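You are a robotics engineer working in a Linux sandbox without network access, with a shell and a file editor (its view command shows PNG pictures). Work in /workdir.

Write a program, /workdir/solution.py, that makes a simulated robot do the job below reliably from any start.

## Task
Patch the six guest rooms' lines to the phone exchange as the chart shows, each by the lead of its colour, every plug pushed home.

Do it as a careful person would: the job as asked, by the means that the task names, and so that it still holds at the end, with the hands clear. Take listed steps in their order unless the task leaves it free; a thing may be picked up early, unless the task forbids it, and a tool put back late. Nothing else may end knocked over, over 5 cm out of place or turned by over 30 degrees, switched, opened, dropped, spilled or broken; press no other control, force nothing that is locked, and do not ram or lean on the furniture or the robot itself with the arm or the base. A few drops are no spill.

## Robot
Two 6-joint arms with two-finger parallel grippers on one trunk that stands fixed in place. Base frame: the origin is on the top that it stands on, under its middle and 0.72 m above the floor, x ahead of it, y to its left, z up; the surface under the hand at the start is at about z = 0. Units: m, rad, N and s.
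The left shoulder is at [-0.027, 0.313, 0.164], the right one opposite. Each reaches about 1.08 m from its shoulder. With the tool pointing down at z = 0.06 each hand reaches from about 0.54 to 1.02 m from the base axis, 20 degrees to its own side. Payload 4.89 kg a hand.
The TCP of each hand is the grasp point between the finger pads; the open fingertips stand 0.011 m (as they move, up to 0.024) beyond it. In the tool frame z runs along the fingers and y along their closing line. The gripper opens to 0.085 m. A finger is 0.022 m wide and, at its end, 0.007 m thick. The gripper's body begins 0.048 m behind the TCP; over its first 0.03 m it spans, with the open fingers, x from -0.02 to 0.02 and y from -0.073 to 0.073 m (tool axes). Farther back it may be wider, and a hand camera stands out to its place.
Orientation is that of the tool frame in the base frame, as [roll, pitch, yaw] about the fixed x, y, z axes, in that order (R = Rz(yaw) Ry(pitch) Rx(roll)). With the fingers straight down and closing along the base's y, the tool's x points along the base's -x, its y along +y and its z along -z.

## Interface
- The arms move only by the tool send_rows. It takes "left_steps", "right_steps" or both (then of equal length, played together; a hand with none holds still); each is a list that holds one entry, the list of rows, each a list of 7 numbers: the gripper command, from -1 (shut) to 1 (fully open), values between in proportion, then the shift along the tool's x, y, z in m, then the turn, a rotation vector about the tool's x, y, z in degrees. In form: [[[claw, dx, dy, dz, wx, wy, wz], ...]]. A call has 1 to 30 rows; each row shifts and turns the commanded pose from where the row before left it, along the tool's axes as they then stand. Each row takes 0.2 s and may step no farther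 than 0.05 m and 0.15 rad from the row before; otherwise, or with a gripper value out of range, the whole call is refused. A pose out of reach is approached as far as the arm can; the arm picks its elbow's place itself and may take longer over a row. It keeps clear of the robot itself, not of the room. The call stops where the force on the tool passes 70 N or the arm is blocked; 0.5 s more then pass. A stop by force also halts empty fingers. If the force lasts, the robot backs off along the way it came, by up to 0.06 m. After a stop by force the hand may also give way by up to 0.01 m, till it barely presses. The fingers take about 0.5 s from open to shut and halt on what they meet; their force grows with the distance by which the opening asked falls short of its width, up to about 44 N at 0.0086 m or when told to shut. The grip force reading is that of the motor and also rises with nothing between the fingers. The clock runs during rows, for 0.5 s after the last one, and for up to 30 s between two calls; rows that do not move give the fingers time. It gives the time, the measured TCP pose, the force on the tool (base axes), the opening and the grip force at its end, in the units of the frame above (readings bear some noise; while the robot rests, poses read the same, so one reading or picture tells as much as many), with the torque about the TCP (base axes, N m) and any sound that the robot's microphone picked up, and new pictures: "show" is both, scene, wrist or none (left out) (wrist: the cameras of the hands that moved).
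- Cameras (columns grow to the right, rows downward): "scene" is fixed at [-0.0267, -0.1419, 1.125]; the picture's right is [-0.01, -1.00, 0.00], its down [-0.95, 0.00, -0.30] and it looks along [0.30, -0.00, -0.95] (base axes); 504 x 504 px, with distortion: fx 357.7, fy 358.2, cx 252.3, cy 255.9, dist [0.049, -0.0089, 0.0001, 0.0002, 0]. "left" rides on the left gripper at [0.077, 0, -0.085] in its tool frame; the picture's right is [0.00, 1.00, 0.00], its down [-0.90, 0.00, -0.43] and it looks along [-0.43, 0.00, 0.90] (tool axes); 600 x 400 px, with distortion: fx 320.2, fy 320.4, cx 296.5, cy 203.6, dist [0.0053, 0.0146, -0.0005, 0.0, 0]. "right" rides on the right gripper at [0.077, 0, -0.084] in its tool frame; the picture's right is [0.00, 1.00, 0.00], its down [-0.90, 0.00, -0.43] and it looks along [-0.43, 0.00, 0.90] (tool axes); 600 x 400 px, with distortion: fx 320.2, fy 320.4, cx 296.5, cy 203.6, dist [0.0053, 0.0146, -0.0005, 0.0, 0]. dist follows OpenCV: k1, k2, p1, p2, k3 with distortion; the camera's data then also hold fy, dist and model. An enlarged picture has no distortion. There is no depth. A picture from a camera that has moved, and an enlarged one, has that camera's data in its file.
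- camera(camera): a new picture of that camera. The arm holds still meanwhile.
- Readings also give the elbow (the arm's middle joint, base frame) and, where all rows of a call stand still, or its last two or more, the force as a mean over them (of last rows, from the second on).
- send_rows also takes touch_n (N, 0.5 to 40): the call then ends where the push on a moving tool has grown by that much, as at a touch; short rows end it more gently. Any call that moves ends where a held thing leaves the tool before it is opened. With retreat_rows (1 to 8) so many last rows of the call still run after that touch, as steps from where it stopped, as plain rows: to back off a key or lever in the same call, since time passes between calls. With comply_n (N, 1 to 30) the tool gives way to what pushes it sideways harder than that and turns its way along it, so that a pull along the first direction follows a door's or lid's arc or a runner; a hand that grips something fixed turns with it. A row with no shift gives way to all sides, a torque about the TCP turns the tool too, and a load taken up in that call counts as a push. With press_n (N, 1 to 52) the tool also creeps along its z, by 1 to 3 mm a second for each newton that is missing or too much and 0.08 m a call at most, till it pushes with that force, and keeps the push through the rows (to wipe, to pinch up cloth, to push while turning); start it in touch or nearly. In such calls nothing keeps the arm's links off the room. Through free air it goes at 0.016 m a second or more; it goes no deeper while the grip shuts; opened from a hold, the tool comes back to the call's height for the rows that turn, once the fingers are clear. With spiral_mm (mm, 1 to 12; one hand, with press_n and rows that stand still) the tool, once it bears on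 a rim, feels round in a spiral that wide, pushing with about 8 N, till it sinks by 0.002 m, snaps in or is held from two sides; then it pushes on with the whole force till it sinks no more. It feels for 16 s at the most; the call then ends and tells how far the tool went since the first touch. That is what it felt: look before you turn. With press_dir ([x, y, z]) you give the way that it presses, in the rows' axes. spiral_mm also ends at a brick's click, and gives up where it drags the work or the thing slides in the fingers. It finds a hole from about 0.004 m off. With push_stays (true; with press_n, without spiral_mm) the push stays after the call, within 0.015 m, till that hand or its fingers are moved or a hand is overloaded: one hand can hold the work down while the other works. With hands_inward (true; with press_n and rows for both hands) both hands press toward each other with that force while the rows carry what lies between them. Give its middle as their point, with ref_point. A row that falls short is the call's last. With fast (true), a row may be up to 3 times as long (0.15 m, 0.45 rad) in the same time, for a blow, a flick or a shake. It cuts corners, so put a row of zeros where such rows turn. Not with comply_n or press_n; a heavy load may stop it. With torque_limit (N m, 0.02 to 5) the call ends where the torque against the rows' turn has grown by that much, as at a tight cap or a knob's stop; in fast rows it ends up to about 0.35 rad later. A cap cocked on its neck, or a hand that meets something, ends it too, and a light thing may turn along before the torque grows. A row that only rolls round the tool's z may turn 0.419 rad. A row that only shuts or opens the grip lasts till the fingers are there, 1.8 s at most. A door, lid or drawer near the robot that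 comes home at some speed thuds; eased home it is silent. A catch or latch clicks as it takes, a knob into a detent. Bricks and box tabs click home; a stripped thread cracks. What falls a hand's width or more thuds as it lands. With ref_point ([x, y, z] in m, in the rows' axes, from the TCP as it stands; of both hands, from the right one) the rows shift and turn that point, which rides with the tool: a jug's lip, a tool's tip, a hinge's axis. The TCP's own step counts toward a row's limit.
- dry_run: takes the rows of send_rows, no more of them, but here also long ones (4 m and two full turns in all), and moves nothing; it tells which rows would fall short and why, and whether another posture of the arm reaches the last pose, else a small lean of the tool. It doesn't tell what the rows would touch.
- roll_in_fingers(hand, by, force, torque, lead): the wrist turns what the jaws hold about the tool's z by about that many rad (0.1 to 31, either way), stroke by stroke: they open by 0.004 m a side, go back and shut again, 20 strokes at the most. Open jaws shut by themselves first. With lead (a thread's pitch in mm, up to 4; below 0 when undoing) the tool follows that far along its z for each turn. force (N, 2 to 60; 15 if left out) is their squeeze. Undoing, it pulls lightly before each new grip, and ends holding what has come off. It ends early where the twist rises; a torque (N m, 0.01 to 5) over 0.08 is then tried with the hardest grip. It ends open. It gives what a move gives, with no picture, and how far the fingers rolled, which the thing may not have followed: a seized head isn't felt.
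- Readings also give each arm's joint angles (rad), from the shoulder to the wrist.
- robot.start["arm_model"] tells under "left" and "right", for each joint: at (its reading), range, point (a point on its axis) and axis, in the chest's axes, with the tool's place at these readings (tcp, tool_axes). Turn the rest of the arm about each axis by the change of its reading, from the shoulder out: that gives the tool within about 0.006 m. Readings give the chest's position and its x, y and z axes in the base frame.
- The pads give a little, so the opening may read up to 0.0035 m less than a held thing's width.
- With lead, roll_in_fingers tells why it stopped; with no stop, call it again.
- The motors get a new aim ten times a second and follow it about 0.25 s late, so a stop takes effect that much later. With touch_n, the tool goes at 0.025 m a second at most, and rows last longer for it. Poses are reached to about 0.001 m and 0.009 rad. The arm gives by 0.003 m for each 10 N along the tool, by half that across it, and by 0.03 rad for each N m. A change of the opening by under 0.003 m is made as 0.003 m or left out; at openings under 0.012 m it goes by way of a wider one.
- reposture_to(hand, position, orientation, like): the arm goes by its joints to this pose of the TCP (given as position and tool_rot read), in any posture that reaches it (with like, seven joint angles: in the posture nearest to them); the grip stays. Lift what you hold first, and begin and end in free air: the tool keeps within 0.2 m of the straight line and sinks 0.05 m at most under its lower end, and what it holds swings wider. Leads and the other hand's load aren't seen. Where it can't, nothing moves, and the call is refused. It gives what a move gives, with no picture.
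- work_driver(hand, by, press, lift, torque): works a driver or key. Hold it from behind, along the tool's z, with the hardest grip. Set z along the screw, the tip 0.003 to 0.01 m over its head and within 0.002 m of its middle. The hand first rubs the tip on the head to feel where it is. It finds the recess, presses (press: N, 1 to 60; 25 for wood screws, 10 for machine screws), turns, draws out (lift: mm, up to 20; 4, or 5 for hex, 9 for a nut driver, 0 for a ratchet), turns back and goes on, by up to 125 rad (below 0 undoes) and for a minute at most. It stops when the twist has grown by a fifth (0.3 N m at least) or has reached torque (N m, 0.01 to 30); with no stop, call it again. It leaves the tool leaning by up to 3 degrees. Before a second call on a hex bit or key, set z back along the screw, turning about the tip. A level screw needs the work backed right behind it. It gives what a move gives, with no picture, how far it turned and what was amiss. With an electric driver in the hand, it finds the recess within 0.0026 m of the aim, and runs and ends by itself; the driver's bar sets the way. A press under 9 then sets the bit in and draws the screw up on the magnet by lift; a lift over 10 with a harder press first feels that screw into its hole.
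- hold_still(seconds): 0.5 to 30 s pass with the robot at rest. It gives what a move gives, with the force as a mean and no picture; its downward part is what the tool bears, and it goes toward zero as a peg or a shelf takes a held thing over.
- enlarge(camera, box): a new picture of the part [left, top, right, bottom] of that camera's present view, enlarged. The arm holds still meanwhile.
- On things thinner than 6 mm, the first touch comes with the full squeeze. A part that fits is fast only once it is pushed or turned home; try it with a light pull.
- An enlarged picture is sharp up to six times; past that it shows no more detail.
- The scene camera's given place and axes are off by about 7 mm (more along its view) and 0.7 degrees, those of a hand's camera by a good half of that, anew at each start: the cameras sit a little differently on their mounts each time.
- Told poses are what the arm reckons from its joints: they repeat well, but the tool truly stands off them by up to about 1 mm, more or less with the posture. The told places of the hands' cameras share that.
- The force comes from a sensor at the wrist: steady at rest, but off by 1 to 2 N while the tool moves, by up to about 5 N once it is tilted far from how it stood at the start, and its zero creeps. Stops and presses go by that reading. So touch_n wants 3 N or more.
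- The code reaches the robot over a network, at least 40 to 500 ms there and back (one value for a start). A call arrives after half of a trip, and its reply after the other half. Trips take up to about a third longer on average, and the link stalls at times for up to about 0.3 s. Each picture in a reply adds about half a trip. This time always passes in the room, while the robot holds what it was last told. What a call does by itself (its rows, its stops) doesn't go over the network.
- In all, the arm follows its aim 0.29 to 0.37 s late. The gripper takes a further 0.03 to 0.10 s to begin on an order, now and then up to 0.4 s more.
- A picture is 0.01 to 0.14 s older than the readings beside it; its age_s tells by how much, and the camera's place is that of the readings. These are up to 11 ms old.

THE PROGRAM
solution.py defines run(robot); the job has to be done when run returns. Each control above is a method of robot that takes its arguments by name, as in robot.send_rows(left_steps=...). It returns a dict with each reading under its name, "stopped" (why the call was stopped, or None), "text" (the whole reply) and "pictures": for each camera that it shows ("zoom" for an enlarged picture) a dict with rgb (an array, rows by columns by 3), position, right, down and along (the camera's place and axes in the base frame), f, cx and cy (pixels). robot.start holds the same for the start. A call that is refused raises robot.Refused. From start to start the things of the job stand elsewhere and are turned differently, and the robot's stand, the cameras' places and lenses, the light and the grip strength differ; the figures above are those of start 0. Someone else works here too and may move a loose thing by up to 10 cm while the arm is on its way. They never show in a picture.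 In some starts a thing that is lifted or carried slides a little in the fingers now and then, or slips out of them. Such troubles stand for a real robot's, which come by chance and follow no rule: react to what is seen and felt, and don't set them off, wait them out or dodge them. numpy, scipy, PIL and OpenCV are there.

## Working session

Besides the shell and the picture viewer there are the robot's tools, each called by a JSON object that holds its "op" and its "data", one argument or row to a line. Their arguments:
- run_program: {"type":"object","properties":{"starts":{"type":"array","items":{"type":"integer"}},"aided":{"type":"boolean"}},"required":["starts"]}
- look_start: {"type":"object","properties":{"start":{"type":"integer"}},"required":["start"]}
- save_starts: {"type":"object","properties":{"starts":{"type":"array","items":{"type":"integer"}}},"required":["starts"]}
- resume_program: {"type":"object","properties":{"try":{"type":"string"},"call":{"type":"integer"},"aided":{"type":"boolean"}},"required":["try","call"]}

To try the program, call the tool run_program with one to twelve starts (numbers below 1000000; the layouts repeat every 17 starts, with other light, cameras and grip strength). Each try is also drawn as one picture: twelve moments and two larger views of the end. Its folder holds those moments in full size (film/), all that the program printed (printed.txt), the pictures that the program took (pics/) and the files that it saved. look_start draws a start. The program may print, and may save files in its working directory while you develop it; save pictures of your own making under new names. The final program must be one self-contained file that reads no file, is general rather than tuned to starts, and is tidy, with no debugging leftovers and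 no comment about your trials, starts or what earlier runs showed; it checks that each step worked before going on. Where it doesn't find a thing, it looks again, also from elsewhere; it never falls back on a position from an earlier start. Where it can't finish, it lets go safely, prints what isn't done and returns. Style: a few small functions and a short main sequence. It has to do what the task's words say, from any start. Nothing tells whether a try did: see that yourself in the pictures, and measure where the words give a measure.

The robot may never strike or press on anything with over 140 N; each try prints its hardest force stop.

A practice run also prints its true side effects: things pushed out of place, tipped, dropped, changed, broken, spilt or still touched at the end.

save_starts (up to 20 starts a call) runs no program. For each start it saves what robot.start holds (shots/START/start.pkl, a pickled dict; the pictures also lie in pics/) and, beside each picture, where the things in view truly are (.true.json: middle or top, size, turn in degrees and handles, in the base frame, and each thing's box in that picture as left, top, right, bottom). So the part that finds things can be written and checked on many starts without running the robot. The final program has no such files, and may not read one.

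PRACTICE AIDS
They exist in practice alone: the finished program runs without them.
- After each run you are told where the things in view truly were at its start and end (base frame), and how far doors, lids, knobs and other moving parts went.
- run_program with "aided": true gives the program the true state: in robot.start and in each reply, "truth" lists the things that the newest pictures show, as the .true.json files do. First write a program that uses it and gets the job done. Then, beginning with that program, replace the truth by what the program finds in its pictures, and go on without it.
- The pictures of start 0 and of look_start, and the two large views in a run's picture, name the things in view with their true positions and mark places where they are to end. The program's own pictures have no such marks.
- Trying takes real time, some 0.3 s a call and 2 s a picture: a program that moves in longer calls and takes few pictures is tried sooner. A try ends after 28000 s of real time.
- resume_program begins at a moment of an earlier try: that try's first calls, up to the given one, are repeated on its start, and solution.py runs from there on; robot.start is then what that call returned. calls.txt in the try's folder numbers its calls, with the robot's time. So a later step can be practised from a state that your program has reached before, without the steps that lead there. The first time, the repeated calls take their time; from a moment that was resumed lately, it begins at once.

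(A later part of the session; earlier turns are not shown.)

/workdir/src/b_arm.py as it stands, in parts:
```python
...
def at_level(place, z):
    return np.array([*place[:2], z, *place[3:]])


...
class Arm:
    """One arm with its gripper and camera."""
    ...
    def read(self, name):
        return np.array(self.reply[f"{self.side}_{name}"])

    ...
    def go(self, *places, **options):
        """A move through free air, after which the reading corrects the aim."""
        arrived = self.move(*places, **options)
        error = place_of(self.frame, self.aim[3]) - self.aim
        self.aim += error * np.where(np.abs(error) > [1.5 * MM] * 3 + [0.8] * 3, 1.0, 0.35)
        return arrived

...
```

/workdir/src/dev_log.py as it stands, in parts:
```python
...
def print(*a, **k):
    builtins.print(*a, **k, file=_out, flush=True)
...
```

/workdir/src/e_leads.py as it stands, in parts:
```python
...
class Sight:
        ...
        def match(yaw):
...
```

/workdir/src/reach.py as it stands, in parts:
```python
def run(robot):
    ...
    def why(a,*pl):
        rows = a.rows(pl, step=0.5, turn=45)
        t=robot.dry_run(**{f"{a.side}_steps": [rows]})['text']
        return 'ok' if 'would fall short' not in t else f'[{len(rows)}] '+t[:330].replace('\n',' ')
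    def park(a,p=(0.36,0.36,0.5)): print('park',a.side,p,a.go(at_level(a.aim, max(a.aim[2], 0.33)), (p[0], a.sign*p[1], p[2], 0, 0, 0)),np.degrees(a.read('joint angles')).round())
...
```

```bash
cd /workdir && head -4 runs/009_start11/out.txt | cut -c1-420; tail -n +5 runs/009_start11/out.txt | sed -e 's/would fall short//g; s/dry run: //g; s/nothing moved//g' | cut -c1-250 | head -40 | cut -c1-200
```

```text
park right (0.36, 0.36, 0.5) True [-15. -22.   0.  81.  59.  90. -15.]
park left (0.36, 0.36, 0.5) True [-15. -22.   0.  81.  59.  90. -15.]
left 0.007 0 0 0.252 [2] left hand would fall short: row 2 (row 2: the arm would meet the robot's body; short by 0.003 m and 0.0 rad; no clear posture reaches the last pose from here; it does with the tool turned by [-0.262, 0.0, 0.0] rad about the base axes)
left 0.007 90 0 0.252 [3] left hand would fall short: row 3 (row 3: the arm would meet the robot's body; short by 0.003 m and 0.0 rad; no clear posture reaches the last pose from here; it does with the tool turned by [0.0, -0.262, 0.0] rad about the base axes)
left 0.007 -90 0 0.252 [4] left hand : row 4 (row 4: the arm would meet the robot's body; short by 0.003 m and 0.0 rad; no clear posture reaches the last pose from here; it does with the tool turned b
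left 0.007 0 -15 0.329 [2] left hand : row 2 (row 2: the arm would meet the robot's body; short by 0.006 m and 0.0 rad; no clear posture reaches the last pose from here; it does with the tool turned b
left 0.007 0 15 0.165 [2] left hand : row 2 (row 2: the arm would meet the robot's body; short by 0.007 m and 0.0 rad; no clear posture reaches the last pose from here; it does with the tool turned by
left 0.007 0 30 0.116 [2] left hand : row 2 (row 2: the arm would meet the robot's body; short by 0.004 m and 0.0 rad; no clear posture reaches the last pose from here; it does with the tool turned by
left 0.007 0 45 0.105 [2] left hand : row 2 (row 2: the arm would meet the robot's body; short by 0.005 m and 0.0 rad; no clear posture reaches the last pose from here)
left 0.03 0 0 0.23 [2] left hand : row 2 (row 2: the arm would meet the robot's body; short by 0.004 m and 0.0 rad; no clear posture reaches the last pose from here; it does with the tool turned by [-
left 0.03 90 0 0.23 [3] left hand : row 3 (row 3: the arm would meet the robot's body; short by 0.004 m and 0.0 rad; no clear posture reaches the last pose from here; it does with the tool turned by [
left 0.03 -90 0 0.23 [4] left hand : row 4 (row 4: the arm would meet the robot's body; short by 0.004 m and 0.0 rad; no clear posture reaches the last pose from here; it does with the tool turned by 
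left 0.03 0 -15 0.318 [2] left hand : row 2 (row 2: the arm would meet the robot's body; short by 0.006 m and 0.0 rad; no clear posture reaches the last pose from here; it does with the tool turned by
left 0.03 0 15 0.154 [2] left hand : row 2 (row 2: the arm would meet the robot's body; short by 0.008 m and 0.0 rad; no clear posture reaches the last pose from here; it does with the tool turned by 
left 0.03 0 30 0.116 [2] left hand : row 2 (row 2: the arm would meet the robot's body; short by 0.006 m and 0.0 rad; no clear posture reaches the last pose from here)
left 0.03 0 45 0.116 [2] left hand : row 2 (row 2: the arm would meet the robot's body; short by 0.004 m and 0.0 rad; no clear posture reaches the last pose from here; it does with the tool turned by 
left 0.085 0 0 0.198 [2] left hand : row 2 (row 2: the arm would meet the robot's body; short by 0.009 m and 0.0 rad; no clear posture reaches the last pose from here; it does with the tool turned by 
left 0.085 90 0 0.198 [3] left hand : row 3 (row 3: the arm would meet the robot's body; short by 0.009 m and 0.0 rad; no clear posture reaches the last pose from here; it does with the tool turned by
left 0.085 -90 0 0.198 [4] left hand : row 4 (row 4: the arm would meet the robot's body; short by 0.009 m and 0.0 rad; no clear posture reaches the last pose from here; it does with the tool turned b
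left 0.085 0 -15 0.263 [2] left hand : row 2 (row 2: the arm would meet the robot's body; short by 0.005 m and 0.0 rad; no clear posture reaches the last pose from here; it does with the tool turned b
left 0.085 0 15 0.154 [2] left hand : row 2 (row 2: the arm would meet the robot's body; short by 0.003 m and 0.0 rad; no clear posture reaches the last pose from here; it does with the tool turned by
left 0.085 0 30 0.116 [2] left hand : row 2 (row 2: the arm would meet the robot's body; short by 0.009 m and 0.0 rad; no clear posture reaches the last pose from here; it does with the tool turned by
left 0.085 0 45 0.088 [2] left hand : row 2 (row 2: the arm would meet the robot's body; short by 0.007 m and 0.0 rad; no clear posture reaches the last pose from here; it does with the tool turned by
left 0.15 0 0 0.203 [2] left hand : row 2 (row 2: the arm would meet the robot's body; short by 0.007 m and 0.0 rad; no clear posture reaches the last pose from here; it does with the tool turned by [
left 0.15 90 0 0.203 [3] left hand : row 3 (row 3: the arm would meet the robot's body; short by 0.007 m and 0.0 rad; no clear posture reaches the last pose from here; it does with the tool turned by 
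left 0.15 -90 0 0.203 [4] left hand : row 4 (row 4: the arm would meet the robot's body; short by 0.007 m and 0.0 rad; no clear posture reaches the last pose from here; it does with the tool turned by
left 0.15 0 -15 0.269 [2] left hand : row 2 (row 2: the arm would meet the robot's body; short by 0.007 m and 0.0 rad; no clear posture reaches the last pose from here; it does with the tool turned by
left 0.15 0 15 0.143 [2] left hand : row 2 (row 2: the arm would meet the robot's body; short by 0.005 m and 0.0 rad; no clear posture reaches the last pose from here; it does with the tool turned by 
left 0.15 0 30 0.11 [2] left hand : row 2 (row 2: the arm would meet the robot's body; short by 0.003 m and 0.0 rad; no clear posture reaches the last pose from here; it does with the tool turned by [
left 0.15 0 45 0.099 [2] left hand : row 2 (row 2: the arm would meet the robot's body; short by 0.008 m and 0.0 rad; no clear posture reaches the last pose from here)
left 0.27 0 0 0.198 [2] left hand : row 2 (row 2: the arm would meet the robot's body; short by 0.005 m and 0.0 rad; no clear posture reaches the last pose from here; it does with the tool turned by [
left 0.27 90 0 0.198 [3] left hand : row 3 (row 3: the arm would meet the robot's body; short by 0.005 m and 0.0 rad; no clear posture reaches the last pose from here; it does with the tool turned by 
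left 0.27 -90 0 0.198 [4] left hand : row 4 (row 4: the arm would meet the robot's body; short by 0.005 m and 0.0 rad; another posture of the arm reaches the last pose)
left 0.27 0 -15 0.269 [2] left hand : row 2 (row 2: the arm would meet the robot's body; short by 0.004 m and 0.0 rad; no clear posture reaches the last pose from here; it does with the tool turned by
left 0.27 0 15 0.127 [2] left hand : row 2 (row 2: the arm would meet the robot's body; short by 0.004 m and 0.0 rad; no clear posture reaches the last pose from here; it does with the tool turned by 
left 0.27 0 30 0.061 [2] left hand : row 2 (row 2: the arm would meet the robot's body; short by 0.005 m and 0.0 rad; no clear posture reaches the last pose from here; it does with the tool turned by 
left 0.27 0 45 0.055 
park left (0.36, 0.36, 0.5) True [-15. -22.   0.  81.  59.  90. -15.]
right 0.007 0 0 0.252 [2] right hand : row 2 (row 2: the arm would meet the robot's body; short by 0.003 m and 0.0 rad; no clear posture reaches the last pose from here; it does with the tool turned b
right 0.03 0 0 0.23 [2] right hand : row 2 (row 2: the arm would meet the robot's body; short by 0.004 m and 0.0 rad; no clear posture reaches the last pose from here; it does with the tool turned by 
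right 0.085 0 0 0.198 [2] right hand : row 2 (row 2: the arm would meet the robot's body; short by 0.008 m and 0.0 rad; no clear posture reaches the last pose from here; it does with the tool turned b
right 0.15 0 0 0.203 [2] right hand : row 2 (row 2: the arm would meet the robot's body; short by 0.006 m and 0.0 rad; no clear posture reaches the last pose from here; it does with the tool turned by
right 0.27 0 0 0.198 [2] right hand : row 2 (row 2: the arm would meet the robot's body; short by 0.005 m and 0.0 rad; no clear posture reaches the last pose from here; it does with the tool turned by
park right (0.36, 0.36, 0.5) True [-14. -22.   0.  81.  59.  90. -14.]
```

```bash
cd /workdir && python3 - <<'E'
import re
cur=None
for l in open('runs/009_start11/out.txt').read().split('\n')[44:]:
    if l.startswith('park left'): print('\n'+l)
    m=re.match(r'(\(.*?\)) (\S+) (\S+) (\[.*)',l)
    if m:
        r=eval(m[4])
        def s(x):
            if x=='ok': return 'ok'
            k=re.search(r'row \d+: (.*?)(;|$)(?: short by (\S+))?',x); return (k[1][-14:]+' '+str(k[3]))
        print(m[2],m[3],[s(x) for x in r],end='; ')
E
```

```text
park left (0.36, 0.36, 0.5) True [-15. -22.   0.  81.  59.  90. -15.]
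0.205 0.357 [' the other arm 0.177', ' the other arm 0.068']; 0.205 0.321 [' the other arm 0.142', ' the other arm 0.041']; 0.205 0.285 [' the other arm 0.107', ' the other arm 0.016']; 0.205 0.249 [' the other arm 0.079', ' the other arm 0.077']; 0.205 0.177 [' the other arm 0.02', ' the other arm 0.015']; 0.205 0.05 ['ok', 'ok']; 0.205 0.0 ['ok', 'ok']; 0.205 -0.05 ['ok', 'ok']; 0.305 0.357 [' the other arm 0.111', 'ok']; 0.305 0.321 [' the other arm 0.079', 'ok']; 0.305 0.285 [' the other arm 0.046', 'ok']; 0.305 0.249 [' the other arm 0.013', 'ok']; 0.305 0.177 ['ok', 'ok']; 0.305 0.05 ['ok', 'ok']; 0.305 0.0 ['ok', 'ok']; 0.305 -0.05 ['ok', 'ok']; 
park left (0.35, 0.25, 0.6) True [ 7. -9.  0. 54. 45. 90.  7.]
0.205 0.357 [' the other arm 0.153', ' the other arm 0.103']; 0.205 0.321 [' the other arm 0.121', ' the other arm 0.081']; 0.205 0.285 [' the other arm 0.089', ' the other arm 0.054']; 0.205 0.249 [' the other arm 0.056', ' the other arm 0.032']; 0.205 0.177 ['ok', 'ok']; 0.205 0.05 ['ok', 'ok']; 0.205 0.0 ['ok', 'ok']; 0.205 -0.05 ['ok', 'ok']; 0.305 0.357 ['ok', 'ok']; 0.305 0.321 ['ok', 'ok']; 0.305 0.285 ['ok', 'ok']; 0.305 0.249 ['ok', 'ok']; 0.305 0.177 ['ok', 'ok']; 0.305 0.05 ['ok', 'ok']; 0.305 0.0 ['ok', 'ok']; 0.305 -0.05 ['ok', 'ok']; 
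park left (0.27, 0.15, 0.6) True [29. -8.  0. 54. 45. 90. 29.]
0.205 0.357 [' the other arm 0.05', ' the other arm 0.035']; 0.205 0.321 [' the other arm 0.044', 'ok']; 0.205 0.285 [' the other arm 0.025', 'ok']; 0.205 0.249 ['ok', 'ok']; 0.205 0.177 ['ok', 'ok']; 0.205 0.05 ['ok', 'ok']; 0.205 0.0 ['ok', 'ok']; 0.205 -0.05 ['ok', 'ok']; 0.305 0.357 ['ok', 'ok']; 0.305 0.321 ['ok', 'ok']; 0.305 0.285 ['ok', 'ok']; 0.305 0.249 ['ok', 'ok']; 0.305 0.177 ['ok', 'ok']; 0.305 0.05 ['ok', 'ok']; 0.305 0.0 ['ok', 'ok']; 0.305 -0.05 ['ok', 'ok']; 
park left (0.18, 0.11, 0.6) True [ 45. -10.   0.  55.  45.  90.  45.]
0.205 0.357 [' the other arm 0.039', ' the other arm 0.029']; 0.205 0.321 [' the other arm 0.006', 'ok']; 0.205 0.285 ['ok', 'ok']; 0.205 0.249 ['ok', 'ok']; 0.205 0.177 ['ok', 'ok']; 0.205 0.05 ['ok', 'ok']; 0.205 0.0 ['ok', 'ok']; 0.205 -0.05 ['ok', 'ok']; 0.305 0.357 ['ok', 'ok']; 0.305 0.321 ['ok', 'ok']; 0.305 0.285 ['ok', 'ok']; 0.305 0.249 ['ok', 'ok']; 0.305 0.177 ['ok', 'ok']; 0.305 0.05 ['ok', 'ok']; 0.305 0.0 ['ok', 'ok']; 0.305 -0.05 ['ok', 'ok']; 
```

```bash
cd /workdir && cat > src/reach.py <<'E'
import re
def run(robot):
    L, R = arms = [Arm(robot, s) for s in ('left', 'right')]
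    def why(a,*pl):
        rows = a.rows(pl, step=0.5, turn=45)
        t=robot.dry_run(**{f"{a.side}_steps": [rows]})['text']
        if 'would fall short' not in t: return 'ok'
        k=re.search(r'row (\d+): (.*?);(?: short by (\S+))?',t)
        return f"{int(k[1])-len(rows)} {k[2][-9:]} {k[3]}"+(' ALT' if 'another posture' in t else '')
    def park(a,p=(0.36,0.36,0.5)): print('park',a.side,p,a.go(at_level(a.aim, max(a.aim[2], 0.33)), (p[0], a.sign*p[1], p[2], 0, 0, 0)),np.degrees(a.read('joint angles')).round())
    for a in sorted(arms, key=lambda a: a.sign*a.aim[1]): a.gap=0.022; park(a)
    face=0.205
    L.go((0.3,0.3,0.15,0,0,0))
    for y in (0.357,0.321,0.285,0.249):
      for yaw,s in ((0,1),(-180,-1)):
        print('own',y,yaw,[why(L,(face+.05,y,0.1,yaw,s*p,0),(face-.031,y,0.075,yaw,s*p,0),(face-.031,y,0.03,yaw,s*p,0)) for p in (0,5,10,15,20,25)])
    park(L)
    for p in ((0.27,0.15,0.6),(0.18,0.16,0.6),(0.08,0.16,0.6)):
        park(L,p); R.go((0.25,-0.15,0.15,0,0,0))
        for y in (0.357,0.321,):
          for yaw,s in ((0,1),(180,-1)):
            print(y,yaw,[why(R,(face+.05,y,0.1,yaw,s*p,0),(face-.031,y,0.075,yaw,s*p,0),(face-.031,y,0.03,yaw,s*p,0)) for p in (0,3,6,10,15,20)])
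        park(R)
E
cat src/a_base.py src/b_arm.py src/dev_log.py src/reach.py > solution.py
```

```text
(no output)
```

{"op": "run_program", "data": {
  "starts": [11],
  "aided": true
}}

```text
start 11: the program ran to its end; ended at 41 s after 135 calls; force stops 0; side effects: none; picture: runs/010_start11/film.png
truly, at the start (base frame, m): red patch lead middle [0.253, -0.238, 0.003]; red phone plug middle [0.374, -0.211, 0.007], turned -81.0 degrees; red phone plug middle [0.38, -0.244, 0.007], turned -81.0 degrees; yellow patch lead middle [0.281, 0.539, 0.003]; yellow phone plug middle [0.403, 0.569, 0.007], turned -84.0 degrees; yellow phone plug middle [0.407, 0.535, 0.007], turned -84.0 degrees; green patch lead middle [0.042, -0.121, 0.003]; green phone plug middle [0.167, -0.107, 0.007], turned -91.0 degrees; green phone plug middle [0.166, -0.141, 0.007], turned -91.0 degrees; blue patch lead middle [0.311, 0.488, 0.004]; blue phone plug middle [0.438, 0.5, 0.007], turned -88.0 degrees; blue phone plug middle [0.433, 0.466, 0.007], turned -90.0 degrees; white patch lead middle [0.16, -0.286, 0.003]; white phone plug middle [0.284, -0.264, 0.007], turned -87.0 degrees; white phone plug middle [0.285, -0.298, 0.007], turned -87.0 degrees; purple patch lead middle [0.287, 0.425, 0.003]
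truly, at the end (base frame, m): red patch lead middle [0.253, -0.238, 0.003]; red phone plug middle [0.374, -0.211, 0.007], turned -81.0 degrees; red phone plug middle [0.38, -0.244, 0.007], turned -81.0 degrees; yellow patch lead middle [0.281, 0.539, 0.003]; yellow phone plug middle [0.403, 0.569, 0.007], turned -84.0 degrees; yellow phone plug middle [0.407, 0.535, 0.007], turned -84.0 degrees; green patch lead middle [0.042, -0.121, 0.003]; green phone plug middle [0.167, -0.107, 0.007], turned -91.0 degrees; green phone plug middle [0.166, -0.141, 0.007], turned -91.0 degrees; blue patch lead middle [0.311, 0.488, 0.004]; blue phone plug middle [0.438, 0.5, 0.007], turned -88.0 degrees; blue phone plug middle [0.433, 0.466, 0.007], turned -90.0 degrees; white patch lead middle [0.16, -0.286, 0.003]; white phone plug middle [0.284, -0.264, 0.007], turned -87.0 degrees; white phone plug middle [0.285, -0.298, 0.007], turned -87.0 degrees; purple patch lead middle [0.287, 0.425, 0.003]
```

```bash
cd /workdir && cat runs/010_start11/out.txt
```

```text
park right (0.36, 0.36, 0.5) True [-15. -22.   0.  81.  59.  90. -15.]
park left (0.36, 0.36, 0.5) True [-15. -22.   0.  81.  59.  90. -15.]
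own 0.357 0 ["-2 ot's body 0.004", "-1 ot's body 0.073", "-1 ot's body 0.057", "-1 ot's body 0.041", "-1 ot's body 0.027", "-1 ot's body 0.012"]
own 0.357 -180 ['-2 shoulder) 0.013', '-2 shoulder) 0.013', '-2 shoulder) 0.012', '-2 shoulder) 0.011', '-2 shoulder) 0.011', '-2 shoulder) 0.011']
own 0.321 0 ["-1 ot's body 0.079", "-1 ot's body 0.065", "-1 ot's body 0.052", "-1 ot's body 0.038", "-1 ot's body 0.025", "-1 ot's body 0.012"]
own 0.321 -180 ['-2 shoulder) 0.006', '-2 shoulder) 0.006', '-2 shoulder) 0.006', '-2 shoulder) 0.006', '-2 shoulder) 0.006', '-2 shoulder) 0.006 ALT']
own 0.285 0 ["-1 ot's body 0.057", "-1 ot's body 0.045", "-1 ot's body 0.033", "-1 ot's body 0.021", "-1 ot's body 0.009", "0 ot's body 0.037"]
own 0.285 -180 ['-2 shoulder) 0.002', '-2 shoulder) 0.002', '-2 shoulder) 0.002', '-2 shoulder) 0.002 ALT', '-2 shoulder) 0.002 ALT', '-2 shoulder) 0.002 ALT']
own 0.249 0 ["-1 ot's body 0.025", "-1 ot's body 0.015", "-1 ot's body 0.005", "0 ot's body 0.028", 'ok', 'ok']
own 0.249 -180 ["0 ot's body 0.02", 'ok', 'ok', 'ok', 'ok', 'ok']
park left (0.36, 0.36, 0.5) True [-15. -22.   0.  81.  59.  90. -15.]
park left (0.27, 0.15, 0.6) True [29. -9.  0. 54. 45. 90. 29.]
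0.357 0 ['-1 other arm 0.044', '-1 other arm 0.036', '-1 other arm 0.029', '-1 other arm 0.019', '-1 other arm 0.008', '0 other arm 0.011']
0.357 180 ['-1 other arm 0.008', '0 other arm 0.043', 'ok', 'ok', 'ok', 'ok']
0.321 0 ['-1 other arm 0.012', '-1 other arm 0.004', '0 other arm 0.034 ALT', 'ok', 'ok', 'ok']
0.321 180 ['ok', 'ok', 'ok', 'ok', 'ok', 'ok']
park right (0.36, 0.36, 0.5) True [-15. -22.   0.  81.  59.  90. -15.]
park left (0.18, 0.16, 0.6) True [ 37. -16.   0.  58.  43.  90.  37.]
0.357 0 ['-1 other arm 0.041', '-1 other arm 0.033', '-1 other arm 0.025', '-1 other arm 0.016', '-1 other arm 0.004', 'ok']
0.357 180 ['-1 other arm 0.007', '0 other arm 0.044', 'ok', 'ok', 'ok', 'ok']
0.321 0 ['-1 other arm 0.007', '0 other arm 0.039 ALT', 'ok', 'ok', 'ok', 'ok']
0.321 180 ['ok', 'ok', 'ok', 'ok', 'ok', 'ok']
park right (0.36, 0.36, 0.5) True [-15. -22.   0.  81.  59.  90. -15.]
park left (0.08, 0.16, 0.6) True [ 55. -19.   0.  60.  41.  90.  55.]
0.357 0 ['-1 other arm 0.034', '-1 other arm 0.026', '-1 other arm 0.02', '-1 other arm 0.011', '0 other arm 0.039', 'ok']
0.357 180 ['0 other arm 0.046', '0 other arm 0.034', 'ok', 'ok', 'ok', 'ok']
0.321 0 ['ok', 'ok', 'ok', 'ok', 'ok', 'ok']
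0.321 180 ['ok', 'ok', 'ok', 'ok', 'ok', 'ok']
park right (0.36, 0.36, 0.5) True [-15. -22.   0.  81.  59.  90. -15.]
```

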